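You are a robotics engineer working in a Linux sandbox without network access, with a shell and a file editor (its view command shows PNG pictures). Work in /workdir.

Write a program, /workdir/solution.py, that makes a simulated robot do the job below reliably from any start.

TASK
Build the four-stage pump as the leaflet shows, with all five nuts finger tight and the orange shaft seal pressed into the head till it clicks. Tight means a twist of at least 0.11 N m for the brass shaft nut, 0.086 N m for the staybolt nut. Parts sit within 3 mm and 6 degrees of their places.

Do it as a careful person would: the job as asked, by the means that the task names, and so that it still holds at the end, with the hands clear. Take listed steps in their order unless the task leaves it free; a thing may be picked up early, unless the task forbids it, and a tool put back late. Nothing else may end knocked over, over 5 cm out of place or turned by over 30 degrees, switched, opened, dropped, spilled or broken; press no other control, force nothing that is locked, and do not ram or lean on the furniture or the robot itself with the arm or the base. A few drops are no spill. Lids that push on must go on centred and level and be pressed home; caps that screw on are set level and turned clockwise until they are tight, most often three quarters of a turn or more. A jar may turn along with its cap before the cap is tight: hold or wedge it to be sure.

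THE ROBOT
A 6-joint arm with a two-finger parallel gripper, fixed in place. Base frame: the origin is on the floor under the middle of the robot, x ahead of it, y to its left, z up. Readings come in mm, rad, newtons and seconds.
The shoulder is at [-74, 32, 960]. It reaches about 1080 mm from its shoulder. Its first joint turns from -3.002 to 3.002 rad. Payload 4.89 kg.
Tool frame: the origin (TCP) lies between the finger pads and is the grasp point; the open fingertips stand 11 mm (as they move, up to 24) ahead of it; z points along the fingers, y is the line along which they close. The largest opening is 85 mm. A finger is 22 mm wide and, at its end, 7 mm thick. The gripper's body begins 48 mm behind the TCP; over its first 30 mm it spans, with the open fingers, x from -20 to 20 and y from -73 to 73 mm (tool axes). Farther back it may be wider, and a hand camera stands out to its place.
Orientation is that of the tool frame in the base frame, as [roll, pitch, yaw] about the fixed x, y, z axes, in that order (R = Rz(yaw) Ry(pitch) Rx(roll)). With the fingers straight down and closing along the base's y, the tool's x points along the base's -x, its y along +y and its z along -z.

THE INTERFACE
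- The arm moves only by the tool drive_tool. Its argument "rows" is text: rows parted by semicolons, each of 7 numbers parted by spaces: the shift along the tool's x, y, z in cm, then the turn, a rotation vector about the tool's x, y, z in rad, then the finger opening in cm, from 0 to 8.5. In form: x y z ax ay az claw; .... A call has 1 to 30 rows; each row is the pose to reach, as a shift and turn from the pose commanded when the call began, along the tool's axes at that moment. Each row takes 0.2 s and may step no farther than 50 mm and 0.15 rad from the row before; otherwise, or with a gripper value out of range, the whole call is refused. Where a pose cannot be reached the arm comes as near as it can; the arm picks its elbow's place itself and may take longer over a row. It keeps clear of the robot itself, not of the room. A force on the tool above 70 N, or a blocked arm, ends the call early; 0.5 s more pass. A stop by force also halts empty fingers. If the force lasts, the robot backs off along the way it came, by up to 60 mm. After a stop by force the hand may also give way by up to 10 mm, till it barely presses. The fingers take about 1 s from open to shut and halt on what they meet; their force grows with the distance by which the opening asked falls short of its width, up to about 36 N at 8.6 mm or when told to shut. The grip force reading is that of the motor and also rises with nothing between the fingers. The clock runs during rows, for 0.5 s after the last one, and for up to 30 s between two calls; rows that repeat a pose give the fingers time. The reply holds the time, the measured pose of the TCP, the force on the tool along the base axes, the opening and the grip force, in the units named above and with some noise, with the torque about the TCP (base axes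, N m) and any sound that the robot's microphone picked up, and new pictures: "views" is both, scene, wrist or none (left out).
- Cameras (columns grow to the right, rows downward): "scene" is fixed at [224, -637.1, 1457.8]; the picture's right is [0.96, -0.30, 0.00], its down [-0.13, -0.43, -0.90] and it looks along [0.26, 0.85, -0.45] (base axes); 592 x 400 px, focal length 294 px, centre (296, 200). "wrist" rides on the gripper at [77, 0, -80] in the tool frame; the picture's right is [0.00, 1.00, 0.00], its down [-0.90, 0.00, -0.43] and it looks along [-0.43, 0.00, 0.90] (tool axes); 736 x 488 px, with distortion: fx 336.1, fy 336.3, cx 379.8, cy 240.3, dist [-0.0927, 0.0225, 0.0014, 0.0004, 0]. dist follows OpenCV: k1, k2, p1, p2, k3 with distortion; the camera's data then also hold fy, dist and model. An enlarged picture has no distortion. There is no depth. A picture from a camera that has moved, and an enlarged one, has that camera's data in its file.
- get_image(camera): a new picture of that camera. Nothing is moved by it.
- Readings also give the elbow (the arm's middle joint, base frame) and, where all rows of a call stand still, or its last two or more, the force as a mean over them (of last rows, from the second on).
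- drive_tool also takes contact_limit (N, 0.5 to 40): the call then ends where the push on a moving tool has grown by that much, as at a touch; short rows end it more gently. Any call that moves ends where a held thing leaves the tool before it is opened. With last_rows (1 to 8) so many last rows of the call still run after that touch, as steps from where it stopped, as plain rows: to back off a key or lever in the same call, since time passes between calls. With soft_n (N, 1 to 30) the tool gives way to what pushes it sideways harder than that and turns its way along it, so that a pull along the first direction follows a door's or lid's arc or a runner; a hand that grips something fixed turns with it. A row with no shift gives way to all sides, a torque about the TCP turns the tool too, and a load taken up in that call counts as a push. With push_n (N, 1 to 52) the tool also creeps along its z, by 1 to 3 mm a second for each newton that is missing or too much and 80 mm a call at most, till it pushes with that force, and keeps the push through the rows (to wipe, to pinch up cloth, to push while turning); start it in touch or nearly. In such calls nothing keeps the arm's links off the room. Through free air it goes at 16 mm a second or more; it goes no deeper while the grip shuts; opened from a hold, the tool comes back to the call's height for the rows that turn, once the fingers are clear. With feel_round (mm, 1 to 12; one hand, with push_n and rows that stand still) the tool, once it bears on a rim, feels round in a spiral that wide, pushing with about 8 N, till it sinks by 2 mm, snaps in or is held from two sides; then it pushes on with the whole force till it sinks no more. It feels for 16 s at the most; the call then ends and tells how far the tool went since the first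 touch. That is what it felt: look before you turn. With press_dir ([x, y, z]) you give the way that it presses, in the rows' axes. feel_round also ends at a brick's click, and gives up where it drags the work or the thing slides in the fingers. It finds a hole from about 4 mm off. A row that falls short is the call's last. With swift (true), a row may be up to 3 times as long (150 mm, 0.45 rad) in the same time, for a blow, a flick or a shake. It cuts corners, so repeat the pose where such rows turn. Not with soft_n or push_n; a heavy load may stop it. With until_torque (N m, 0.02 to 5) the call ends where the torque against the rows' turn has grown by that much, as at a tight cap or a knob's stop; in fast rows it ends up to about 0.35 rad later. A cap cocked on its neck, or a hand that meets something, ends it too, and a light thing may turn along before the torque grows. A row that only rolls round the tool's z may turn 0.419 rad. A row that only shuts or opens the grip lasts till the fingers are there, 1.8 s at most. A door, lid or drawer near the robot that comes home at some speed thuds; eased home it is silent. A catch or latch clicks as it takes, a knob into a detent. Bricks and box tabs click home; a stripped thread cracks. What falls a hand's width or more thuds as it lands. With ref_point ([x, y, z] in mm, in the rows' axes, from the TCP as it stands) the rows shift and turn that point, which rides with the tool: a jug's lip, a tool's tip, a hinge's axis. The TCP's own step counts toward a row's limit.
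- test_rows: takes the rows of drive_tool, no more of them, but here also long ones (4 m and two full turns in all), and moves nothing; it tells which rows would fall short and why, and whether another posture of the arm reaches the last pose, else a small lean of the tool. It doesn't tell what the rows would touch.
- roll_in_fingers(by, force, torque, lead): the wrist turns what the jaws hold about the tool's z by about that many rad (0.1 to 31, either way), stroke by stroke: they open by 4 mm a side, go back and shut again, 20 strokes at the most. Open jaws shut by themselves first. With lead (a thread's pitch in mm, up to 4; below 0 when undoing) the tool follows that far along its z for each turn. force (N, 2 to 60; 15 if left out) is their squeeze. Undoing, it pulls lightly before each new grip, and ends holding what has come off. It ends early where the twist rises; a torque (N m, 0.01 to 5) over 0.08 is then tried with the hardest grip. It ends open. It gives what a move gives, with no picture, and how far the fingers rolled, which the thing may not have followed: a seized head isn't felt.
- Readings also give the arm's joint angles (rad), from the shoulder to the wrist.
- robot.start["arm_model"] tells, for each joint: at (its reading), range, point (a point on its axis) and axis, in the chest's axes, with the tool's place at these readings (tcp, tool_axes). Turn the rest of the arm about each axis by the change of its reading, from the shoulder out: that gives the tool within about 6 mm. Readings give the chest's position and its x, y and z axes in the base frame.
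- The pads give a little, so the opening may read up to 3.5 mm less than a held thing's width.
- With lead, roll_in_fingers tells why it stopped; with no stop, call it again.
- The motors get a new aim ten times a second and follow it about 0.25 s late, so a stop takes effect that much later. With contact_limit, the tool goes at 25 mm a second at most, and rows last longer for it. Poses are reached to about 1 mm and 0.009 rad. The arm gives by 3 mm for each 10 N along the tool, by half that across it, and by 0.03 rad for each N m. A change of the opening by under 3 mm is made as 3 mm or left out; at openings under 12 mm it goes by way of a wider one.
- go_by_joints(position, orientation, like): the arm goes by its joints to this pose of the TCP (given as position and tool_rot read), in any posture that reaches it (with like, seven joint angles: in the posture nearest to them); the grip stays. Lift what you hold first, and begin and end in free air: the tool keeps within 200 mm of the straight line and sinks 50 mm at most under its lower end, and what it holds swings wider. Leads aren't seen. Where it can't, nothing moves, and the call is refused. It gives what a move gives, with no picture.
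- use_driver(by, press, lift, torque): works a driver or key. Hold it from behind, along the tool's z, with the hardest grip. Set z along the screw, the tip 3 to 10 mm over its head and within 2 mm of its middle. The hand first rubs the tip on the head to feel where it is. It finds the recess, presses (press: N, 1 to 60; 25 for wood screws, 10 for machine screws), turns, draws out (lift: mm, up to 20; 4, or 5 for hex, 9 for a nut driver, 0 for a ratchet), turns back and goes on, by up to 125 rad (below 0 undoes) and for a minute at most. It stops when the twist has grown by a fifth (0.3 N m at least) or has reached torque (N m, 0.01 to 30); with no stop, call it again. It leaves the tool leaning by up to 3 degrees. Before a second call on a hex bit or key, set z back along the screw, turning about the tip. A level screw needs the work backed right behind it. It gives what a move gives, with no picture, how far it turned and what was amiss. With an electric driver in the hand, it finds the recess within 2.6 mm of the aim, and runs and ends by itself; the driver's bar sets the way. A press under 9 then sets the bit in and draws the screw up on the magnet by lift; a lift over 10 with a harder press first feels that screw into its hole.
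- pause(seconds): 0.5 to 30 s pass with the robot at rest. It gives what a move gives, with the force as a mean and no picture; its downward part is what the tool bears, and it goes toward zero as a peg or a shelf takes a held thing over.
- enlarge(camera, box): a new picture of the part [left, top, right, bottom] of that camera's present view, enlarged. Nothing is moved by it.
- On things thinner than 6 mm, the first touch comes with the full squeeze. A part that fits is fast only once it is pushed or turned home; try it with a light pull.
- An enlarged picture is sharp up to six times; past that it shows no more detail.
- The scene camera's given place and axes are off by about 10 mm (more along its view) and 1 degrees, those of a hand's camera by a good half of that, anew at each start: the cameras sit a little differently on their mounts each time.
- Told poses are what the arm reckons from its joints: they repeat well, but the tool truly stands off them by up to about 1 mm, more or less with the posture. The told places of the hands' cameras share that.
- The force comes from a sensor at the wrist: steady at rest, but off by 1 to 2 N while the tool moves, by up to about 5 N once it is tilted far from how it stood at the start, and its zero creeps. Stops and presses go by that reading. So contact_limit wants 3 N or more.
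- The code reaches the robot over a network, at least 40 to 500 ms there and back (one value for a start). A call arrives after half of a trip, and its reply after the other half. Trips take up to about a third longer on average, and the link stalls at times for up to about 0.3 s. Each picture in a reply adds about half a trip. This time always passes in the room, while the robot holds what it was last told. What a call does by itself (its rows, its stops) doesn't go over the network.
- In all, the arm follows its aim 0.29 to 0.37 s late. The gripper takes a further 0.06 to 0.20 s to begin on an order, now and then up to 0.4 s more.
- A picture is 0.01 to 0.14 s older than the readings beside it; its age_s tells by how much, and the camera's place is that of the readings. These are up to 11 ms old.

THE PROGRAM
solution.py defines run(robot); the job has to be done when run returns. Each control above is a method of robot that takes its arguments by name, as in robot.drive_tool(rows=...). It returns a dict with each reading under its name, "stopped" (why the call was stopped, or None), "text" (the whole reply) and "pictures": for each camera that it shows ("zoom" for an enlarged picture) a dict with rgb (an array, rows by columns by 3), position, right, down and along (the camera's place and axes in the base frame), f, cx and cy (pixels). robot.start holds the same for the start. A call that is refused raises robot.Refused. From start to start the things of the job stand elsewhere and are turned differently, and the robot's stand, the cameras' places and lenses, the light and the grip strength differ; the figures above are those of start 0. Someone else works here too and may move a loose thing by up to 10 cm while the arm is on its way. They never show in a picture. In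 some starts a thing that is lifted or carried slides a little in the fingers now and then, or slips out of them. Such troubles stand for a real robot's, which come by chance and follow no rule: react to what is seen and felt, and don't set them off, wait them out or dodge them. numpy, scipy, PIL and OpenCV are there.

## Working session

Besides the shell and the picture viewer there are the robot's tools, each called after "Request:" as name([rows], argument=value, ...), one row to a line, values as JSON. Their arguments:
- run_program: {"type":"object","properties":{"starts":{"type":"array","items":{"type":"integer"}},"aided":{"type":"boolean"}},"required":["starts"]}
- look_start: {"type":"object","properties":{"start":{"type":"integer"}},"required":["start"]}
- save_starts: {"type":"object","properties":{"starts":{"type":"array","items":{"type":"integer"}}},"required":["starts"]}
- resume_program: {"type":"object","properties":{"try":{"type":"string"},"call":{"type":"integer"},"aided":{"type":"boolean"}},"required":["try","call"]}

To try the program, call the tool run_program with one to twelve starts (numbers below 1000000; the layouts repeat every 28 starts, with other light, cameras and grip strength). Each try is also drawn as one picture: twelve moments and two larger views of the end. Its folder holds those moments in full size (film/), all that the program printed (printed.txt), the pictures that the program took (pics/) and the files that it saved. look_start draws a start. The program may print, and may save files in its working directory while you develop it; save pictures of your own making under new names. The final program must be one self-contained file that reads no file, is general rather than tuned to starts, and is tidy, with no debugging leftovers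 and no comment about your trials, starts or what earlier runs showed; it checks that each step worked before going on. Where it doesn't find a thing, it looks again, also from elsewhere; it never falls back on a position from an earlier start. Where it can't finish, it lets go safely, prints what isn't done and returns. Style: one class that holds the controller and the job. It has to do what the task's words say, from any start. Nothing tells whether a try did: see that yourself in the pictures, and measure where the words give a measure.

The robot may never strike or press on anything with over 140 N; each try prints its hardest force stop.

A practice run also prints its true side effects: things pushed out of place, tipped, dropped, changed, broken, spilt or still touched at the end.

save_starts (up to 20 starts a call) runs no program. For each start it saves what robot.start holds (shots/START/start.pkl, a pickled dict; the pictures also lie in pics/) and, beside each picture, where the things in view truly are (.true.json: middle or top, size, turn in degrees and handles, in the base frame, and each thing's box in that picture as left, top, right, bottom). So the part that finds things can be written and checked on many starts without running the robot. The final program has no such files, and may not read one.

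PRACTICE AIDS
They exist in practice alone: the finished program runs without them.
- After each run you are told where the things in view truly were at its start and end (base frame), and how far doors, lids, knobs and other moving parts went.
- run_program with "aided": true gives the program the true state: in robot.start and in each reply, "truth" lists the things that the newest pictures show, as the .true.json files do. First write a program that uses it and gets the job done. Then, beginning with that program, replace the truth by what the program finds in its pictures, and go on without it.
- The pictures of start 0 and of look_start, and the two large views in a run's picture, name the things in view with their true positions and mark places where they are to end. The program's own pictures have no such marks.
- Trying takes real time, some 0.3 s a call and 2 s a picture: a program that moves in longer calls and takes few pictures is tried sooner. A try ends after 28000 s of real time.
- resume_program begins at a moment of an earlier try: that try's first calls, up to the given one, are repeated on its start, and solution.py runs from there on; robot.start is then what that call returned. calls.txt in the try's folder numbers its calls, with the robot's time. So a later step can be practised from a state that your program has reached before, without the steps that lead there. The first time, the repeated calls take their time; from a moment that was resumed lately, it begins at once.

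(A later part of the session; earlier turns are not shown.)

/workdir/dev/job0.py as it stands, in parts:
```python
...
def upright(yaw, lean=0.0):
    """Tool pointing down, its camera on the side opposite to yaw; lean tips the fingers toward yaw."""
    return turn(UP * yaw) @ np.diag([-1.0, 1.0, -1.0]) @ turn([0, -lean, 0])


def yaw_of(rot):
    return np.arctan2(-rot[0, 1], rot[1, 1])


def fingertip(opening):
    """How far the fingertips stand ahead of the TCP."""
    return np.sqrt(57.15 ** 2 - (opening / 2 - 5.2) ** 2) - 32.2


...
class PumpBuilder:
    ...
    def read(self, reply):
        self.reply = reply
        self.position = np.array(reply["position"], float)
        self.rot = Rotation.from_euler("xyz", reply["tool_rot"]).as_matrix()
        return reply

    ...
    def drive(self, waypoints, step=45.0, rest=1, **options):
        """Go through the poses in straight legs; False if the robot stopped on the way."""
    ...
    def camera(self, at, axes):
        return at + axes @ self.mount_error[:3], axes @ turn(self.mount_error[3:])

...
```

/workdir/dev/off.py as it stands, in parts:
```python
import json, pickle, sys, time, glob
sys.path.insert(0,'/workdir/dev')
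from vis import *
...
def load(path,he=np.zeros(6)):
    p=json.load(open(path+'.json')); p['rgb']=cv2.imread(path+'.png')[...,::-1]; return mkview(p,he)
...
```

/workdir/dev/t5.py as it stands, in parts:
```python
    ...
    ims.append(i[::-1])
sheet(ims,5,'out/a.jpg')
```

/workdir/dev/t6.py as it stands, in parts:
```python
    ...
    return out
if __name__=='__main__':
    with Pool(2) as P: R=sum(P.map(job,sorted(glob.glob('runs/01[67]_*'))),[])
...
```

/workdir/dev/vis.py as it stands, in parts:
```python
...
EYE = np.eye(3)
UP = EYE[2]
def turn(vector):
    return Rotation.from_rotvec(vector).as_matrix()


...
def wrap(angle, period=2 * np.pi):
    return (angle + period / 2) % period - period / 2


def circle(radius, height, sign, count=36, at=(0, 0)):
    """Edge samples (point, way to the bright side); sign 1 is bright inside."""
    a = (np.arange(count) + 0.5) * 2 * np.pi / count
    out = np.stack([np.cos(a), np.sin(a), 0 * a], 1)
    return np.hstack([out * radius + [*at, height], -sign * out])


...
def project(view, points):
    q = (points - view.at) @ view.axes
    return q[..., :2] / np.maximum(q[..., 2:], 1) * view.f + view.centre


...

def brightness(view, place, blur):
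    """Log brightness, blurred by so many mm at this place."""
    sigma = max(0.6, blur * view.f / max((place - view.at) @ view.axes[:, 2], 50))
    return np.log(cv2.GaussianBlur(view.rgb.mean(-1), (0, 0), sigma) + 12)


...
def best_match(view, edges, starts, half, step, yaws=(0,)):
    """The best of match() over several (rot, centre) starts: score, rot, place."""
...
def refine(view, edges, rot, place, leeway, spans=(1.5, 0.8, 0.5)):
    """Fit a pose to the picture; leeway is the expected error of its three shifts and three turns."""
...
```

```bash
cd /workdir; cut -c1-230 runs/021_start7/log.txt | sed -n '/SURVEY/,$p' | sed 's/{.contact_limit.: \([0-9]*\)}/CL\1/; s/the force on the tool changed by as much as was asked.*/TOUCH/' | head -150
```

```text
  20   43.3 SURVEY ['head', 'jacket', 'chamber', 'impeller', 'seal', 'shaft nut', 'sleeve', 'staybolt nut']
  21   43.3     drive  [ 382.9 -335.  1100.4] F [-0.1, 0.2, 0.0] w 85.3 
  28   46.7 fit identify chamber 0.87 [ 503.33 -241.33  740.26] d [ 0.43 -0.22  0.24] turn [0. 0. 0.]
  29   46.7 fit identify chamber 0.86 [ 619.62 -370.98  740.9 ] d [-0.09 -0.21  0.88] turn [0. 0. 0.]
  30   46.7 fit identify chamber 0.92 [ 549.9 -112.3  740.4] d [0.1  0.   0.38] turn [0. 0. 0.]
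  31   46.7 fit identify chamber 0.63 [ 371.61 -118.08  739.94] d [ 0.31  0.52 -0.09] turn [0. 0. 0.]
  32   46.7 fit identify impeller 0.91 [ 296.85 -231.08  739.74] d [ 0.22  0.39 -0.28] turn [0.   0.   0.52]
  33   46.7 fit identify impeller 0.89 [ 280.31 -326.61  739.71] d [-0.06 -0.3  -0.32] turn [0.   0.   9.45]
  34   46.7 fit identify impeller 0.75 [ 388.22 -551.45  739.96] d [ 0.25 -0.48 -0.06] turn [ 0.    0.   47.68]
  35   46.7 fit identify sleeve 0.95 [ 533.88 -328.54  741.14] d [-0.3   0.03  1.11] turn [0. 0. 0.]
  35   46.7 fit identify staybolt nut 0.28 [ 537.01 -329.92  739.93] d [ 2.82 -1.34 -0.09] turn [ 0.    0.   -0.96]
  36   46.7 fit identify seal 0.87 [ 257.98 -486.52  740.04] d [ 0.9  -0.44  0.02] turn [0. 0. 0.]
  36   46.7 fit identify shaft nut 0.33 [ 255.09 -484.93  740.08] d [-1.98  1.14  0.06] turn [ 0.   0.  30.2]
  37   46.7 fit identify sleeve 0.26 [ 334.99 -648.24  740.15] d [-2.08 -1.53  0.13] turn [0. 0. 0.]
  37   46.7 fit identify staybolt nut 0.60 [ 337.6  -646.84  740.17] d [ 0.53 -0.14  0.15] turn [0.   0.   8.14]
  38   46.7 fit identify sleeve 0.83 [ 304.2  -493.78  740.82] d [0.13 0.08 0.8 ] turn [0. 0. 0.]
  39   46.7 fit identify staybolt nut 0.46 [ 561.6  -601.19  740.05] d [0.53 0.02 0.03] turn [ 0.    0.   30.06]
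  41   46.7 fit identify staybolt nut 0.48 [ 559.43 -549.39  739.83] d [-0.14  0.32 -0.19] turn [ 0.    0.   30.11]
  42   46.7 fit identify staybolt nut 0.47 [ 498.62 -550.87  739.85] d [ 0.55 -0.16 -0.18] turn [0.   0.   0.01]
  43   46.7 fit identify staybolt nut 0.43 [ 611.91 -538.27  739.96] d [ 0.28 -0.04 -0.06] turn [ 0.    0.   -0.03]
  44   46.7     drive  [ 435.7  -59.  1099.6] F [0.2, -0.4, 0.4] w 85.3 
  50   73.2 fit identify jacket 0.87 [475.81   9.34 741.85] d [-0.45 -0.37  1.83] turn [0. 0. 0.]
  51   73.2 fit identify seal 0.53 [612.2   51.64 740.02] d [ 1.51 -1.18 -0.  ] turn [0. 0. 0.]
  51   73.2 fit identify shaft nut 0.99 [611.35  52.98 739.97] d [ 0.66  0.16 -0.05] turn [ 0.   0.  31.5]
  52   73.2 fit identify sleeve 0.91 [ 279.98 -120.26  740.89] d [ 0.42 -0.17  0.87] turn [0. 0. 0.]
  53   73.2     drive  [ 404.3 -661.3 1099.2] F [0.3, 0.2, -0.1] w 85.3 
  59   92.2 fit identify impeller 0.89 [ 488.32 -697.08  740.33] d [ 0.34 -0.64  0.31] turn [ 0.    0.   16.04]
  60   92.2 fit identify staybolt nut 0.80 [ 247.52 -614.94  739.88] d [-0.14 -0.25 -0.14] turn [ 0.   0.  38.8]
  61   92.2 fit identify staybolt nut 0.80 [ 525.56 -796.77  740.41] d [ 0.35 -0.4   0.38] turn [ 0.    0.   32.95]
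  62   92.2 fit identify staybolt nut 0.78 [ 339.22 -794.52  740.21] d [ 0.07 -0.83  0.19] turn [ 0.    0.   14.41]
  63   92.2 fit identify staybolt nut 0.48 [ 548.53 -486.2   740.18] d [0.46 0.47 0.15] turn [ 0.    0.   30.07]
  64   92.2 fit identify staybolt nut 0.48 [ 561.58 -599.31  740.13] d [0.5  0.36 0.11] turn [0. 0. 0.]
  65   92.2 fit identify staybolt nut 0.48 [ 497.78 -549.66  739.67] d [-0.29  0.01 -0.35] turn [ 0.    0.   30.05]
  66   92.2 fit identify staybolt nut 0.47 [ 611.33 -536.45  739.88] d [ 0.25  0.22 -0.14] turn [ 0.    0.   -0.01]
  67   92.2     drive  [ 484.4 -193.1 1100.3] F [-0.4, -0.7, 0.0] w 85.3 
  73  110.4     drive  [ 505.9 -504.1 1100.1] F [-0.1, -0.2, -0.3] w 85.3 
  80  117.3     drive  [ 347.4 -248.7 1100. ] F [0.0, -0.3, 0.1] w 85.3 
  86  124.7     drive  [ 287.5 -489.4 1100. ] F [0.0, -0.1, 0.3] w 85.3 
  92  131.3     drive  [ 478.3   99.3 1099.8] F [-0.4, -0.2, 0.4] w 85.3 
  98  140.2     drive  [ 480.3 -628.2 1098.8] F [0.4, 0.6, 0.1] w 85.3 
  99  149.8     drive  [ 435.3 -684.1 1099.3] F [0.0, 0.0, 0.1] w 85.3 
 105  151.8     drive  [ 557.2   -5.9 1099.2] F [-0.3, -0.1, 0.1] w 85.3 
 106  161.5     drive  [ 406.8  155.1 1099.9] F [-0.3, -0.3, 0.3] w 85.3 
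 112  164.3     drive  [ 490.1 -537.  1100.7] F [-0.2, -0.1, 0.1] w 85.3 
 113  173.9     drive  [ 276.3 -749.8 1099.8] F [-0.5, -0.1, 0.3] w 85.3 
 118  177.7 SURVEYED missing ['head'] 18 base [ 415.65 -400.62  740.02] -0.0017462423252163966
 118  177.7 STEP 0 chamber
 122  177.7 PICK chamber [ 549.9  -112.3   740.02] r 502 {'swing': 5.76, 'lean': 0.0, 'direct': 1.0, 'cost': 5.07, 'opening': 85.0}
 123  177.7     drive  [ 561.4 -173.1  866.5] F [-0.3, -0.3, 0.2] w 85.3 
 124  190.1     drive  [ 549.8 -112.1  866.2] F [-0.3, -0.6, 0.3] w 85.3 
 125  191.9 fit sight chamber 0.94 [ 549.19 -112.78  740.11] d [-0.71 -0.48  0.09] turn [0. 0. 0.]
 126  191.9     drive CL6 [ 548.5 -112.8  761.6] F [-0.1, -0.3, 0.5] w 85.3 
 127  198.0 fit sight chamber 0.56 [ 548.93 -112.11  740.04] d [-0.26  0.67  0.01] turn [0. 0. 0.]
 128  198.0     drive  [ 548.5 -112.8  761.6] F [-0.2, -0.5, 0.6] w 85.3 
 129  200.0     drive  [ 548.5 -112.7  761.8] F [-0.2, -0.8, 0.3] w 75.9 
 130  202.2     drive  [ 549.  -112.4  781.7] F [-0.6, -0.3, -2.6] w 75.9 
 131  204.1     drive  [ 416.2 -400.8  947.2] F [-0.3, -0.2, -2.1] w 75.9 
 132  208.9 fit inspect_load chamber 0.48 [ 416.47 -401.03  925.82] d [-0.19 -0.26 -0.39] turn [ 0.05 -0.02  0.  ]
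 133  208.9     drive  [ 415.4 -400.7  936.2] F [-0.4, 0.2, -2.0] w 75.9 
 134  211.0     drive CL12 [ 415.6 -400.4  865.2] F [0.2, -0.3, -0.7] w 75.9 
 135  215.1     drive  [ 414.8 -400.4  865.1] F [0.2, -0.5, 0.9] w 85.3 
 136  216.9     drive  [ 415.1 -400.5  951. ] F [0.0, 0.3, -0.3] w 85.3 
 137  218.5     drive  [ 390.6 -400.1  956.2] F [-0.7, 0.0, -0.2] w 85.3 
 138  220.3 fit find_on_pump chamber 0.29 [ 415.06 -399.42  797.31] d [-0.59  1.2  13.79] turn [0.32 0.12 0.  ]
 138  220.3 STEP 1 impeller
 142  220.3 PICK impeller [ 388.22 -551.45  740.02] r 642 {'swing': 4.19, 'lean': 0.0, 'direct': 1.0, 'cost': 0.04, 'opening': 72.7}
 143  220.3     drive  [ 388.4 -551.4  872.1] F [0.2, -0.2, 0.2] w 73.3 
 144  226.8 fit sight impeller 0.90 [ 387.95 -551.16  740.03] d [-0.27  0.29  0.01] turn [ 0.    0.   -0.66]
 145  226.8     drive CL6 [ 388.7 -550.6  761.2] F [-0.7, -0.1, 0.8] w 73.3 
 146  233.1 fit sight impeller 0.46 [ 387.97 -550.32  740.05] d [0.02 0.84 0.02] turn [ 0.    0.   -0.31]
 147  233.1     drive  [ 387.8 -550.8  760.3] F [-0.8, 0.0, 0.6] w 73.3 
 148  235.2     drive  [ 387.9 -550.7  760.9] F [-0.4, -0.2, 0.2] w 56.7 
 149  237.2     drive  [ 387.9 -550.6  780.6] F [-0.3, -0.3, -1.0] w 56.7 
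 150  239.0     drive  [ 416.  -400.5  946.4] F [-0.2, -0.1, -0.8] w 56.7 
 151  243.5 fit inspect_load impeller 0.71 [ 416.49 -400.43  925.9 ] d [-0.79  0.08 -0.38] turn [-0.08 -0.17  0.04]
 152  243.5     drive  [ 415.3 -400.4  935.5] F [0.0, -0.6, 0.0] w 56.7 
 153  245.6     drive CL12 [ 415.4 -400.4  864.9] F [-0.5, -0.6, 0.1] w 56.7 
 154  249.7     drive  [ 415.4 -400.4  864.9] F [-0.6, -0.5, 0.4] w 65.5 
 155  251.5     drive  [ 415.5 -400.5  951.7] F [-0.7, 0.0, -0.5] w 65.5 
 156  253.1     drive  [ 390.8 -400.5  955.9] F [-0.6, -0.2, -0.4] w 65.5 
 157  254.9 fit find_on_pump impeller 0.46 [ 416.05 -400.72  791.86] d [ 0.4  -0.11  1.84] turn [-0.31  0.87  0.42]
 157  254.9 STEP 2 sleeve
 163  254.9     test would fall short: row 12 (row 12: the arm would meet the robot's body; short by 57.0 mm and 0.0 rad; no clear posture reaches the last pose from here;
 164  254.9     test would fall short: row 14 (row 14: the arm would meet the robot's body; short by 57.0 mm and 0.0 rad; no clear posture reaches the last pose from here;
 165  254.9     test would fall short: row 12 (row 12: the arm would meet the robot's body; short by 57.0 mm and 0.0 rad; no clear posture reaches the last pose from here;
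 166  254.9     test would fall short: row 15 (row 15: the arm would meet the robot's body; short by 57.0 mm and 0.0 rad; no clear posture reaches the last pose from here;
 167  254.9     test would fall short: row 12 (row 12: the arm would meet the robot's body; short by 57.0 mm and 0.0 rad; no clear posture reaches the last pose from here;
 168  254.9     test would fall short: row 17 (row 17: the arm would meet the robot's body; short by 57.0 mm and 0.0 rad; no clear posture reaches the last pose from here;
 169  254.9     test would fall short: row 12 (row 12: the arm would meet the robot's body; short by 57.0 mm and 0.0 rad; no clear posture reaches the last pose from here;
 170  254.9     test would fall short: row 18 (row 18: the arm would meet the robot's body; short by 57.0 mm and 0.0 rad; no clear posture reaches the last pose from here;
 171  254.9     test would fall short: row 12 (row 12: the arm would meet the robot's body; short by 57.0 mm and 0.0 rad; no clear posture reaches the last pose from here;
 172  254.9     test would fall short: row 19 (row 19: the arm would meet the robot's body; short by 57.0 mm and 0.0 rad; no clear posture reaches the last pose from here;
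 173  254.9     test would fall short: row 12 (row 12: the arm would meet the robot's body; short by 57.0 mm and 0.0 rad; no clear posture reaches the last pose from here;
 174  254.9     test would fall short: row 21 (row 21: the arm would meet the robot's body; short by 57.0 mm and 0.0 rad; no clear posture reaches the last pose from here;
 175  254.9     test would fall short: row 12 (row 12: the arm would meet the robot's body; short by 57.0 mm and 0.0 rad; no clear posture reaches the last pose from here;
 176  254.9     test would fall short: row 22 (row 22: the arm would meet the robot's body; short by 57.0 mm and 0.0 rad; no clear posture reaches the last pose from here;
 177  254.9     test would fall short: row 12 (row 12: the arm would meet the robot's body; short by 57.0 mm and 0.0 rad; no clear posture reaches the last pose from here;
 178  254.9     test would fall short: row 24 (row 24: the arm would meet the robot's body; short by 57.0 mm and 0.0 rad; no clear posture reaches the last pose from here;
 179  254.9     test would fall short: row 12 (row 12: the arm would meet the robot's body; short by 57.0 mm and 0.0 rad; no clear posture reaches the last pose from here;
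 180  254.9     test would fall short: row 25 (row 25: the arm would meet the robot's body; short by 57.0 mm and 0.0 rad; no clear posture reaches the last pose from here;
 181  254.9     test would fall short: row 12 (row 12: the arm would meet the robot's body; short by 57.0 mm and 0.0 rad; no clear posture reaches the last pose from here;
 182  254.9     test would fall short: row 27 (row 27: the arm would meet the robot's body; short by 57.0 mm and 0.0 rad; no clear posture reaches the last pose from here;
 183  254.9     test would fall short: row 12 (row 12: the arm would meet the robot's body; short by 57.0 mm and 0.0 rad; no clear posture reaches the last pose from here;
 184  254.9     test would fall short: row 28 (row 28: the arm would meet the robot's body; short by 57.0 mm and 0.0 rad; no clear posture reaches the last pose from here;
 185  254.9     test would fall short: row 12 (row 12: the arm would meet the robot's body; short by 57.0 mm and 0.0 rad; no clear posture reaches the last pose from here;
 186  254.9     test would fall short: row 15 (row 15: the arm would meet the robot's body; short by 57.0 mm and 0.0 rad; no clear posture reaches the last pose from here;
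 187  254.9     test would fall short: row 12 (row 12: the arm would meet the robot's body; short by 57.0 mm and 0.0 rad; no clear posture reaches the last pose from here;
 188  254.9     test would fall short: row 16 (row 16: the arm would meet the robot's body; short by 57.0 mm and 0.0 rad; no clear posture reaches the last pose from here;
 189  254.9     test would fall short: row 14 (row 14: the arm would meet the robot's body; short by 57.0 mm and 0.0 rad; no clear posture reaches the last pose from here;
 190  254.9     test would fall short: row 17 (row 17: the arm would meet the robot's body; short by 57.0 mm and 0.0 rad; no clear posture reaches the last pose from here;
 191  254.9     test would fall short: row 15 (row 15: the arm would meet the robot's body; short by 57.0 mm and 0.0 rad; no clear posture reaches the last pose from here;
 192  254.9     test would fall short: row 17 (row 17: the arm would meet the robot's body; short by 57.0 mm and 0.0 rad; no clear posture reaches the last pose from here;
 193  254.9     test would fall short: row 17 (row 17: the arm would meet the robot's body; short by 57.0 mm and 0.0 rad; no clear posture reaches the last pose from here;
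 194  254.9     test would fall short: row 18 (row 18: the arm would meet the robot's body; short by 57.0 mm and 0.0 rad; another posture of the arm reaches the last pose)
 195  254.9     test would fall short: row 18 (row 18: the arm would meet the robot's body; short by 57.0 mm and 0.0 rad; no clear posture reaches the last pose from here;
 196  254.9 PICK sleeve [ 533.88 -328.54  740.02] r 576 {'swing': 5.41, 'lean': 0.0, 'direct': 1.0, 'cost': 0.08, 'opening': 36.8}
 197  254.9     drive  [ 534.1 -328.3  876.8] F [-0.2, -0.3, -0.1] w 36.9 
 198  277.6 fit sight sleeve 0.95 [ 534.16 -328.66  740.07] d [ 0.28 -0.12  0.05] turn [0. 0. 0.]
 199  277.6     drive CL6 [ 534.3 -328.6  767.1] F [-0.1, -0.5, 0.4] w 36.9 
 200  283.8 fit sight sleeve 0.43 [ 533.8  -328.65  740.07] d [-0.36  0.01  0.04] turn [0. 0. 0.]
 201  283.8     drive  [ 534.3 -328.6  767.3] F [-0.1, -0.4, 0.9] w 20.8 
 202  286.7     drive  [ 534.4 -328.5  786.8] F [-0.3, 0.0, -0.7] w 20.8 
 203  288.5     drive  [ 415.6 -400.7  953.1] F [0.1, -0.2, -0.3] w 20.8 
 204  292.4 fit inspect_load sleeve 0.53 [ 414.59 -400.75  927.21] d [ 0.68 -0.1  -1.39] turn [-0.03 -0.11  0.  ]
 205  292.4     drive  [ 416.4 -400.2  940.5] F [-0.2, -0.7, 0.8] w 20.8 
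 206  294.5     drive CL12 [ 416.4 -400.7  865.9] F [0.4, 0.0, 0.4] w 20.8 
 207  298.8     drive  [ 416.4 -400.7  865.9] F [0.5, 0.0, 0.4] w 29.6 
 208  300.6     drive  [ 416.3 -400.8  950.9] F [-0.8, -0.1, -1.0] w 29.6 
 209  302.2     drive  [ 390.6 -400.2  956. ] F [-0.3, 0.0, -0.2] w 49.7 
 210  304.0 fit find_on_pump sleeve 0.66 [ 415.77 -400.73  806.67] d [ 0.12 -0.11  4.65] turn [-0.65  1.03  0.  ]
 210  304.0 STEP 3 chamber
```

```bash
cd /workdir; for s in 0 21; do grep -E "fit (sight|insp|find)|SURVEY|PICK|SET|STEP|REF" runs/021_start$s/log.txt | cut -c1-200; grep "fit ident" runs/021_start$s/log.txt | awk '{print $5,$6,$7}' | tr '\n' ';'; echo; done
```

```text
  20   39.6 SURVEY ['head', 'jacket', 'chamber', 'impeller', 'seal', 'shaft nut', 'sleeve', 'staybolt nut']
 109  137.1 SURVEYED missing ['head'] 18 base [469.96 611.8  739.84] 0.7843607584773902
 109  137.1 STEP 0 chamber
 113  137.1 PICK chamber [ 62.21 871.05 739.84] r 871 {'swing': 1.4, 'lean': 0.0, 'direct': 1.0, 'cost': 5.05, 'opening': 85.0}
 116  150.5 fit sight chamber 0.90 [ 62.64 870.33 739.93] d [ 0.43 -0.72  0.09] turn [0. 0. 0.]
 118  156.1 fit sight chamber 0.58 [ 62.46 870.64 739.99] d [-0.18  0.31  0.15] turn [0. 0. 0.]
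 123  167.0 fit inspect_load chamber 0.42 [470.23 612.08 927.7 ] d [ 0.71  0.15 -1.16] turn [ 0.04  0.15 -0.  ]
 131  180.1 fit find_on_pump chamber 0.83 [469.73 611.87 784.2 ] d [-0.23  0.07  0.86] turn [-0.09 -0.04  0.  ]
 131  180.1 STEP 1 impeller
 135  180.1 PICK impeller [792.94 496.18 739.84] r 885 {'swing': 0.0, 'lean': 0.0, 'direct': 1.0, 'cost': 0.4, 'opening': 72.7}
 137  185.3 fit sight impeller 0.86 [792.83 496.31 739.85] d [-0.11  0.13  0.01] turn [0.   0.   0.51]
 139  191.1 fit sight impeller 0.56 [793.1  496.35 739.89] d [0.26 0.04 0.05] turn [ 0.    0.   -1.06]
 143  199.8 fit inspect_load impeller 0.59 [469.62 611.32 925.79] d [ 0.32  0.27 -0.05] turn [-0.06 -0.37  0.09]
 149  210.5 fit find_on_pump impeller 0.63 [470.05 612.18 790.08] d [0.09 0.38 0.24] turn [-0.06 -0.02  0.01]
 149  210.5 STEP 2 sleeve
 152  210.5 PICK sleeve [230.9  891.63 739.84] r 908 {'swing': 1.22, 'lean': 0.0, 'direct': 1.0, 'cost': 0.03, 'opening': 36.8}
 154  215.9 fit sight sleeve 0.96 [230.61 891.67 739.89] d [-0.29  0.04  0.05] turn [0. 0. 0.]
 156  221.7 fit sight sleeve 0.75 [230.63 891.9  739.92] d [0.02 0.23 0.08] turn [0. 0. 0.]
 160  230.5 fit inspect_load sleeve 0.40 [469.21 611.54 926.48] d [ 0.95  0.27 -1.03] turn [ 0.03 -0.1  -0.  ]
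 166  241.1 fit find_on_pump sleeve 0.66 [469.71 611.72 803.49] d [-0.26 -0.08  1.65] turn [-0.1   0.17  0.  ]
 166  241.1 STEP 3 chamber
chamber 0.90 [345.32;chamber 0.87 [539.58;impeller 0.89 [440.08;impeller 0.88 [546.74;staybolt nut 0.99;staybolt nut 0.99;sleeve 0.96 [299.4;seal 0.89 [483.46;shaft nut 0.42;staybolt nut 0.83;staybolt nut 0.67;staybolt nut 0.48;sleeve 0.61 [275.14;staybolt nut 0.46;staybolt nut 0.44;jacket 0.71 [392.99;chamber 0.92 [137.79;chamber 0.90 [;seal 0.54 [288.47;shaft nut 0.97;sleeve 0.90 [230.9;impeller 0.84 [792.94;impeller 0.79 [879.71;
  20   40.6 SURVEY ['head', 'jacket', 'chamber', 'impeller', 'seal', 'shaft nut', 'sleeve', 'staybolt nut']
 122  151.2 SURVEYED missing ['head', 'sleeve'] 17 base [ 514.76 -100.47  740.19] 0.0021278162535883
 122  151.2 STEP 0 chamber
 126  151.2 PICK chamber [591.55  58.3  740.19] r 535 {'swing': 6.11, 'lean': 0.0, 'direct': 1.0, 'cost': 5.08, 'opening': 85.0}
 129  163.1 fit sight chamber 0.98 [591.84  57.54 740.24] d [ 0.29 -0.76  0.05] turn [0. 0. 0.]
 131  168.5 fit sight chamber 0.56 [592.06  57.79 740.27] d [0.22 0.24 0.07] turn [0. 0. 0.]
 135  175.8 fit inspect_load chamber 0.54 [ 515.1  -101.23  926.17] d [ 0.46  0.04 -0.67] turn [-0.06  0.22  0.  ]
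 142  187.1 fit find_on_pump chamber 0.84 [ 515.03 -100.25  784.61] d [0.27 0.21 0.92] turn [-0.01 -0.   -0.  ]
 142  187.1 STEP 1 impeller
 147  187.1 PICK impeller [ 548.7  -262.44  740.19] r 555 {'swing': 5.24, 'lean': 0.0, 'direct': 1.0, 'cost': 0.01, 'opening': 72.7}
 149  191.6 fit sight impeller 0.90 [ 548.05 -262.76  740.19] d [-0.65 -0.32 -0.  ] turn [ 0.    0.   -0.23]
 151  197.4 fit sight impeller 0.65 [ 548.01 -262.77  740.25] d [-0.04 -0.01  0.06] turn [ 0.    0.   -0.49]
 155  204.8 fit inspect_load impeller 0.69 [514.41 -99.66 925.54] d [ 0.17  0.32 -0.15] turn [-0.08 -0.18 -0.11]
 163  217.5 fit find_on_pump impeller 0.62 [ 514.8  -100.22  790.3 ] d [0.04 0.25 0.11] turn [ 0.    0.13 -0.01]
 163  217.5 STEP 2 sleeve
 163  217.5 SURVEY ['head', 'sleeve']
 246  305.4 SURVEYED missing ['head', 'sleeve'] 15 base [ 514.76 -100.47  740.19] 0.0021278162535883
 248  305.4 PICK sleeve [755.43  21.97 740.19] r 696 {'swing': 6.11, 'lean': 0.0, 'direct': 1.0, 'cost': 0.03, 'opening': 36.8}
 251  315.8 fit sight sleeve 0.96 [755.17  20.79 740.23] d [-0.26 -1.17  0.04] turn [0. 0. 0.]
 253  321.5 fit sight sleeve 0.79 [755.24  20.71 740.27] d [ 0.07 -0.08  0.07] turn [0. 0. 0.]
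 257  329.2 fit inspect_load sleeve 0.57 [ 514.97 -101.33  926.42] d [ 0.08  0.21 -0.73] turn [-0.03  0.1  -0.  ]
 263  339.4 fit find_on_pump sleeve 0.66 [ 514.19 -100.36  803.66] d [-0.57  0.11  1.47] turn [ 0.05  0.34 -0.  ]
 263  339.4 STEP 3 chamber
chamber 0.92 [591.55;chamber 0.96 [468.26;chamber 0.76 [358.28;impeller 0.86 [647.53;impeller 0.79 [;staybolt nut 0.98;seal 0.90 [;shaft nut 0.36;sleeve 0.97 [337.77;staybolt nut 0.56;staybolt nut 0.45;staybolt nut 0.47;staybolt nut 0.45;staybolt nut 0.46;sleeve 0.45 [755.2;jacket 0.73 [538.1;chamber 0.95 [627.09;seal 0.57 [548.11;shaft nut 0.98;sleeve 0.50 [755.43;sleeve 0.42 [813.71;impeller 0.85 [;impeller 0.57 [;staybolt nut 0.99;staybolt nut 0.98;staybolt nut 0.47;staybolt nut 0.47;staybolt nut 0.48;staybolt nut 0.48;sleeve 0.38 [813.58;sleeve 0.21 [875.23;staybolt nut 0.30;sleeve 0.28 [;staybolt nut 0.41;sleeve 0.27 [;staybolt nut 0.35;sleeve 0.48 [813.72;sleeve 0.39 [813.66;sleeve 0.19 [875.23;staybolt nut 0.27;sleeve 0.22 [;sleeve 0.28 [;staybolt nut 0.42;
```

```bash
cd /workdir; cat > dev/fits.py <<'EOF'
import sys,glob,pickle,os
sys.path.insert(0,'/workdir/dev')
from pump import *
np.set_printoptions(precision=2,suppress=True,linewidth=220)
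def fits(pat,who=None,name=None):
    for d in sorted(glob.glob('runs/'+pat)):
        if not os.path.exists(d+'/fits.pkl'): continue
        zs=sorted(glob.glob(d+'/pics/*_zoom.png'),key=lambda f:int(os.path.basename(f).split('_')[0]))
        for f in pickle.load(open(d+'/fits.pkl','rb')):
            if who and f['who'] not in who or name and f['name'] not in name: continue
            f['file']=zs[f['z']-1]; f['run']=d[5:]; yield f
def view(f): return Record(**f['view'],rgb=cv2.imread(f['file'])[...,::-1].astype(np.float32))
def pic(f,res=None,edges=None,gamma=1,txt=''):
    v=view(f); res=res or f['res']; im=(255*(v.rgb[...,::-1]/255)**gamma).astype(np.uint8).copy()
    E=KINDS[f['name']].edges if edges is None else edges
    for u in project(v,E[:,:3]@res[1].T+res[2]):
        if np.abs(u).max()<5000: cv2.circle(im,(int(u[0]*16),int(u[1]*16)),30,(0,0,255) if f['name']!='seal' else (0,255,0),-1,cv2.LINE_AA,4)
    cv2.putText(im,'%s %d %s %.2f %s'%(f['run'],f['n'],f['who'][:5],res[0],txt),(4,24),0,0.8,(0,255,255),2); return im
def sheet(ims,cols,w=480,path='out/a.jpg'):
    ims=[cv2.resize(i,(w,int(w*488/736)),interpolation=cv2.INTER_AREA) for i in ims]
    while len(ims)%cols: ims.append(ims[0]*0)
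    cv2.imwrite(path,np.vstack([np.hstack(ims[i:i+cols]) for i in range(0,len(ims),cols)]),[cv2.IMWRITE_JPEG_QUALITY,88])
if __name__=='__main__':
    a=sys.argv[1:]+['','','','','']
    F=list(fits(a[0],a[1].split(',') if a[1] else None,a[2].split(',') if a[2] else None))
    if a[3]: F=[f for f in F if eval(a[3])]
    print(len(F)); sheet([pic(f) for f in F[:24]],4)
EOF
python3 dev/fits.py 021_start7 sight,inspect_load,find_on_pump
```

```text
12
```

View /workdir/out/a.jpg

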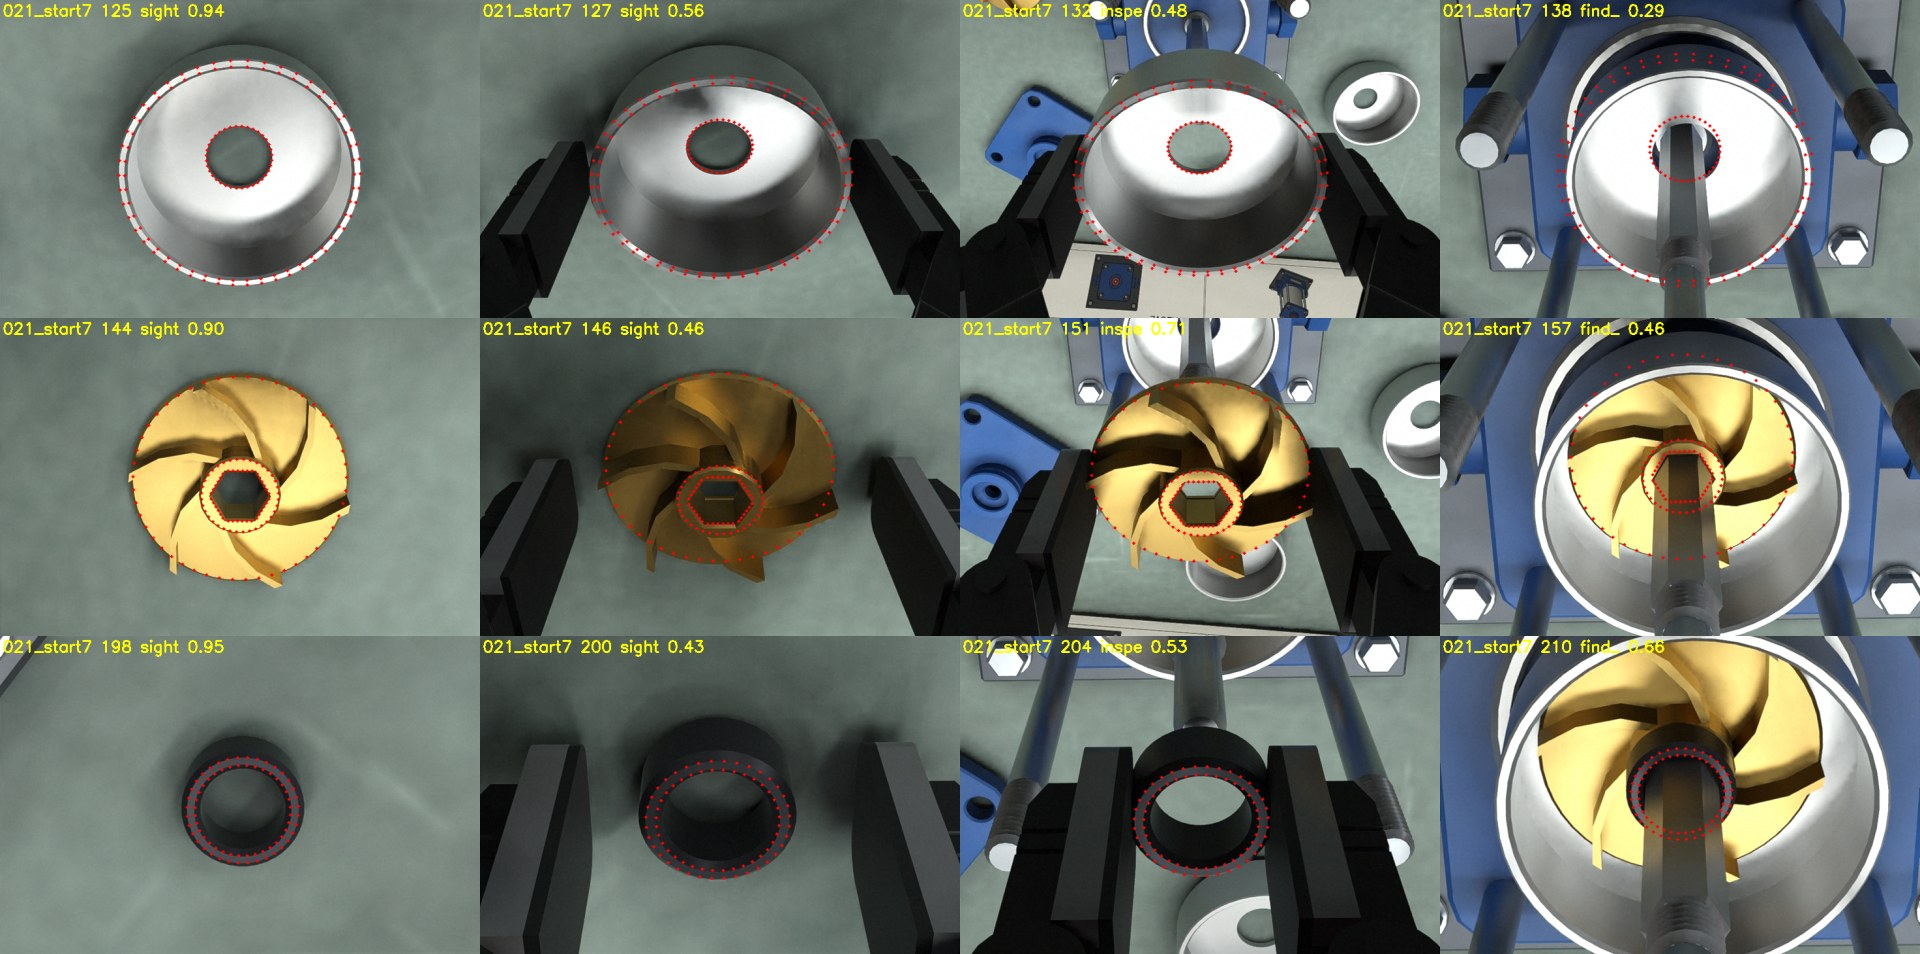

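```bash
cd /workdir; cat > dev/ed.py <<'EOF'
import re
class Ed:
    def __init__(s,p='/workdir/dev/pump.py'): s.p=p; s.t=open(p).read()
    def rep(s,a,b):
        assert s.t.count(a)==1,(s.t.count(a),a); s.t=s.t.replace(a,b)
    def fn(s,name,new):
        m=re.search(r'^( *)def %s\('%name,s.t,re.M); assert m,name; ind=len(m.group(1))
        rest=s.t[m.end():]; e=re.search(r'\n\n+(?= {0,%d}\S)'%ind,rest); end=m.end()+(e.start() if e else len(rest))
        s.t=s.t[:m.start()]+new.strip('\n')+s.t[end:] if new.strip() else s.t[:m.start()]+s.t[end:].lstrip('\n')
    def save(s): open(s.p,'w').write(s.t)
EOF
cat > /tmp/e.py <<'EOF'
import sys; sys.path.insert(0,'/workdir/dev')
from ed import Ed
e=Ed()
e.rep('''def brightness(view''','''def edges_seen(view, kind, rot, place):
    """A kind's edges; for a dark part also its outline against the lighter ground, as seen from this camera."""
    if kind.light[1] > 0:
        return kind.edges
    outline = circle(kind.radius, 1, -1, 48)
    outline[outline[:, 3:] @ rot.T @ (view.at - place) < 0, 2] = kind.height - 1
    return np.vstack([kind.edges, outline])


def brightness(view''')
e.fn('fit_part','''
def fit_part(view, kind, starts, half, yaws, leeway, axes=EYE):
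    """Search for a part round these starts and fit its pose: score, rot, place."""
    view, edges = in_channels(view, kind), edges_seen(view, kind, *starts[0])
    score, rot, place = best_match(view, edges, starts, half, kind.cell, yaws)
    return score, *refine(view, edges, rot, place, np.array(leeway) * [1, 1, 1, 1, 1, kind.period > 0], (1.0, 0.5), axes)[1:]
''')
e.rep("ring(share * kind.radius, kind.height)","ring(share * min(kind.radius, 43), kind.height)")
e.rep('''else (kind.edges, kind.yaws)''','''else (edges_seen(view, kind, EYE, centre), kind.yaws)''')
e.rep('''        self.sight(part, 3)
        place, rot = self.grasp_pose(part, grasp)
        if np.linalg.norm(place - self.position) > 0.7:
            self.drive([(place, rot)])
''','''        if apart(place, self.position) > 1:
            self.drive([(place, rot)])
''')
e.rep('''        self.forget(part, part.place)
        place = (part''','''        self.parts = self.others(part)
        place = (part''')
e.rep('''            self.forget(part, part.place)
''','''            self.parts, self.last_seen = self.others(part), part.place
''')
e.fn('forget','''
    def others(self, part):
        return [other for other in self.parts if other is not part]
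''')
e.rep("self.sight(part, 5)","self.sight(part)")
e.rep("def sight(self, part, margin)","def sight(self, part)")
e.rep("part.place)], margin, part","part.place)], 5, part")
e.rep("def blocks(self):","def blocks(self, without=None):")
e.rep('''        for part in self.parts:
            if part.name == "head":''','''        for part in self.others(without):
            if part.name == "head":''')
e.rep('''        listed, self.parts = self.parts, [other for other in self.parts if other is not part]
        blocks, self.parts = self.blocks(), listed
        best = Record(part=part, cost=np.inf, direct=False)
''','''        blocks, best = self.blocks(without=part), Record(part=part, cost=np.inf)
''')
e.rep('''            stations.insert(0, np.r_[self.last_seen[:2], self.base[2]])
''','''            stations.insert(0, np.r_[self.last_seen[:2], self.base[2]])
            self.last_seen = None
''')
e.rep('''            if name in self.missing():
                self.survey()
            grasps = [self.choose_grasp(part) for part in self.parts if part.name == name]
''','''            if self.last_seen is not None or not any(part.name == name for part in self.parts):
                self.survey()
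            grasps = []
            for part in sorted(self.parts, key=lambda part: abs(apart(part.place, self.shoulder) - 600)):
                if part.name == name and not any(grasp.cost < 12 for grasp in grasps):
                    grasps.append(self.choose_grasp(part))
''')
e.rep("[1, .5, 1.5, .01 + .02","[.3, .3, 2, .01 + .02")
e.rep('''            raise RuntimeError("the part caught on its way down")
''','''            raise RuntimeError("the part caught on its way down")
        if free and apart(place, self.position) > 0.4:
            self.settle(place, rot)
''')
e.rep("if apart(place, self.position) < 0.5:","if apart(place, self.position) < 0.4:")
e.fn('find_on_pump','''
    def find_on_pump(self, kind, seat):
        """Look from above for the part on its rod: how far it is off its seat in the base's axes, or None."""
        rot = upright(self.yaw)
        self.rise(self.base[2] + SHAFT_TOP + 40)
        self.opening = max(self.opening, 50.0)
        self.travel(np.r_[seat[:2], self.base[2] + SHAFT_TOP + 45] + 25 * rot[:, 0], rot)
        view = self.look_at_part(kind, seat, margin=8, above=15)
        starts = [(turn(UP * self.yaw), seat + rise * UP) for rise in np.arange(-3, 18, 1.5)]
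        play = 6 if kind is KINDS["chamber"] else 0.7
        score, rot, place = fit_part(view, kind, starts, play, kind.yaws if kind.lead else (0,), [play / 2, play / 2, 3, .03, .03, .05])
        return (place - seat) @ self.base_rot() if score > 0.25 else None

    def nudge(self, kind, seat, offset):
        """Push a chamber that rests off centre toward the shaft, from between the staybolts, till it drops in."""
        for axis in np.argsort(abs(offset[:2])):
            if abs(offset[axis]) < 0.7:
                continue
            outward = self.base_rot()[:, axis] * np.sign(offset[axis])
            yaw = np.arctan2(-outward[1], -outward[0])
            rot = min((upright(yaw, 0.33), upright(yaw + np.pi, -0.33)), key=lambda r: abs(wrap(yaw_of(r) - self.heading(seat))))
            corner = rot @ [11 * np.sign(-outward @ rot[:, 0]), 0, fingertip(4)]
            home = seat + 18 * UP + (kind.radius - 0.3) * outward - corner
            self.opening = 4.0
            self.travel(home + 14 * outward + 60 * UP, rot)
            self.drive([(home + 10 * outward, rot)], contact_limit=5)
            self.drive([(home, rot)], step=1.5, contact_limit=6)
            self.drive([(home + 14 * outward, rot), (home + 14 * outward + 60 * UP, rot)])
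''')
e.rep('''                self.find_on_pump(kind, seat)
                return
''','''                offset = self.find_on_pump(kind, seat)
                for _ in range(4):
                    if name == "chamber" and offset is not None and offset[2] > 3:
                        self.nudge(kind, seat, offset)
                        offset = self.find_on_pump(kind, seat)
                return
''')
e.save()
d=Ed('/workdir/dev/devlog.py')
d.rep("    def set_down(s)","""    def find_on_pump(s,kind,seat):
        r=super().find_on_pump(kind,seat); T=s.robot.truth or []; T=T.get('things',[]) if isinstance(T,dict) else T
        _say('ONPUMP',r,[(t['name'].split()[-1],(np.array(t['centre'])-s.base).round().tolist(),t['tilt']) for t in T if apart(np.array(t['centre']),seat)<25 and t['centre'][2]>seat[2]-3]); return r
    def nudge(s,*a): _say('NUDGE'); s.setbacks.append('%d:nudge'%(len(STEPS)-len(s.steps))); super().nudge(*a)
    def let_go(s):
        _say('LETGO',s.held.name,(s.position+s.rot@s.held.place-s.base)@s.base_rot(),'held',s.held.place); super().let_go()
    def set_down(s)""")
d.save()
EOF
python3 /tmp/e.py; cat > dev/t12.py <<'EOF'
from fits import *
for f in fits('021*',None,['sleeve']):
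    r=fit_part(view(f),KINDS['sleeve'],f['starts'],f['half'],f['yaws'],f['leeway'],f['axes'])
    print(f['run'],f['who'],'%.2f -> %.2f'%(f['res'][0],r[0]),r[2],r[2]-f['res'][2])
EOF
python3 dev/t12.py
```

```text
021_start0 identify 0.96 -> 0.95 [299.27 537.71 740.32] [-0.14  0.06 -0.74]
021_start0 identify 0.61 -> 0.74 [275.03 799.94 740.16] [-0.11  0.29 -0.39]
021_start0 identify 0.90 -> 0.93 [230.92 891.91 740.1 ] [ 0.02  0.28 -0.58]
021_start0 sight 0.96 -> 0.95 [230.61 891.65 739.88] [ 0.   -0.02 -0.01]
021_start0 sight 0.75 -> 0.70 [230.65 891.9  739.91] [ 0.03  0.01 -0.01]
021_start0 inspect_load 0.40 -> 0.55 [469.49 611.84 925.94] [ 0.28  0.3  -0.53]
021_start0 find_on_pump 0.66 -> 0.64 [470.12 612.15 802.27] [ 0.42  0.43 -1.22]
021_start21 identify 0.97 -> 0.97 [337.68 -90.68 740.54] [-0.09 -0.03 -1.14]
021_start21 identify 0.45 -> 0.66 [755.58  21.72 740.05] [ 0.38  0.11 -0.53]
021_start21 identify 0.50 -> 0.69 [755.78  21.82 740.1 ] [ 0.35 -0.15 -0.5 ]
021_start21 identify 0.42 -> 0.48 [813.74 194.85 739.96] [ 0.02  0.34 -0.05]
021_start21 identify 0.38 -> 0.52 [814.86 194.39 740.28] [1.29 0.74 0.17]
021_start21 identify 0.21 -> 0.18 [878.39  50.99 740.01] [ 3.16 -2.78 -0.08]
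021_start21 identify 0.28 -> 0.16 [ 972.8  -637.8   740.38] [-0.02  0.04  0.02]
021_start21 identify 0.27 -> 0.18 [ 973.88 -626.47  740.35] [ 0.03 -0.02  0.01]
021_start21 identify 0.48 -> 0.50 [814.13 194.92 740.06] [0.41 0.06 0.02]
021_start21 identify 0.39 -> 0.52 [814.2  194.11 740.23] [0.54 0.35 0.05]
021_start21 identify 0.19 -> 0.16 [878.69  51.25 740.06] [ 3.46 -2.82 -0.23]
021_start21 identify 0.22 -> 0.14 [ 827.31 -138.14  740.32] [-3.46 -3.6  -0.04]
021_start21 identify 0.28 -> 0.16 [ 972.65 -637.76  740.3 ] [-0.06  0.05 -0.1 ]
021_start21 sight 0.96 -> 0.96 [755.15  20.79 740.21] [-0.02  0.   -0.02]
021_start21 sight 0.79 -> 0.69 [755.26  20.71 740.24] [ 0.01 -0.   -0.03]
021_start21 inspect_load 0.57 -> 0.65 [ 515.35 -101.29  925.94] [ 0.38  0.04 -0.48]
021_start21 find_on_pump 0.66 -> 0.64 [ 514.67 -100.38  802.57] [ 0.47 -0.02 -1.1 ]
021_start7 identify 0.95 -> 0.92 [ 534.21 -328.61  740.47] [ 0.33 -0.07 -0.67]
021_start7 identify 0.26 -> 0.33 [ 335.71 -648.19  740.14] [ 0.73  0.05 -0.02]
021_start7 identify 0.83 -> 0.87 [ 304.16 -494.09  740.17] [-0.04 -0.31 -0.65]
021_start7 identify 0.91 -> 0.91 [ 279.87 -120.36  740.15] [-0.11 -0.1  -0.74]
021_start7 sight 0.95 -> 0.95 [ 534.16 -328.64  740.05] [ 0.    0.02 -0.02]
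021_start7 sight 0.43 -> 0.58 [ 533.77 -328.65  740.06] [-0.03  0.   -0.01]
021_start7 inspect_load 0.53 -> 0.59 [ 414.98 -400.72  926.76] [ 0.39  0.03 -0.45]
021_start7 find_on_pump 0.66 -> 0.66 [ 416.21 -400.64  805.25] [ 0.43  0.09 -1.42]
```

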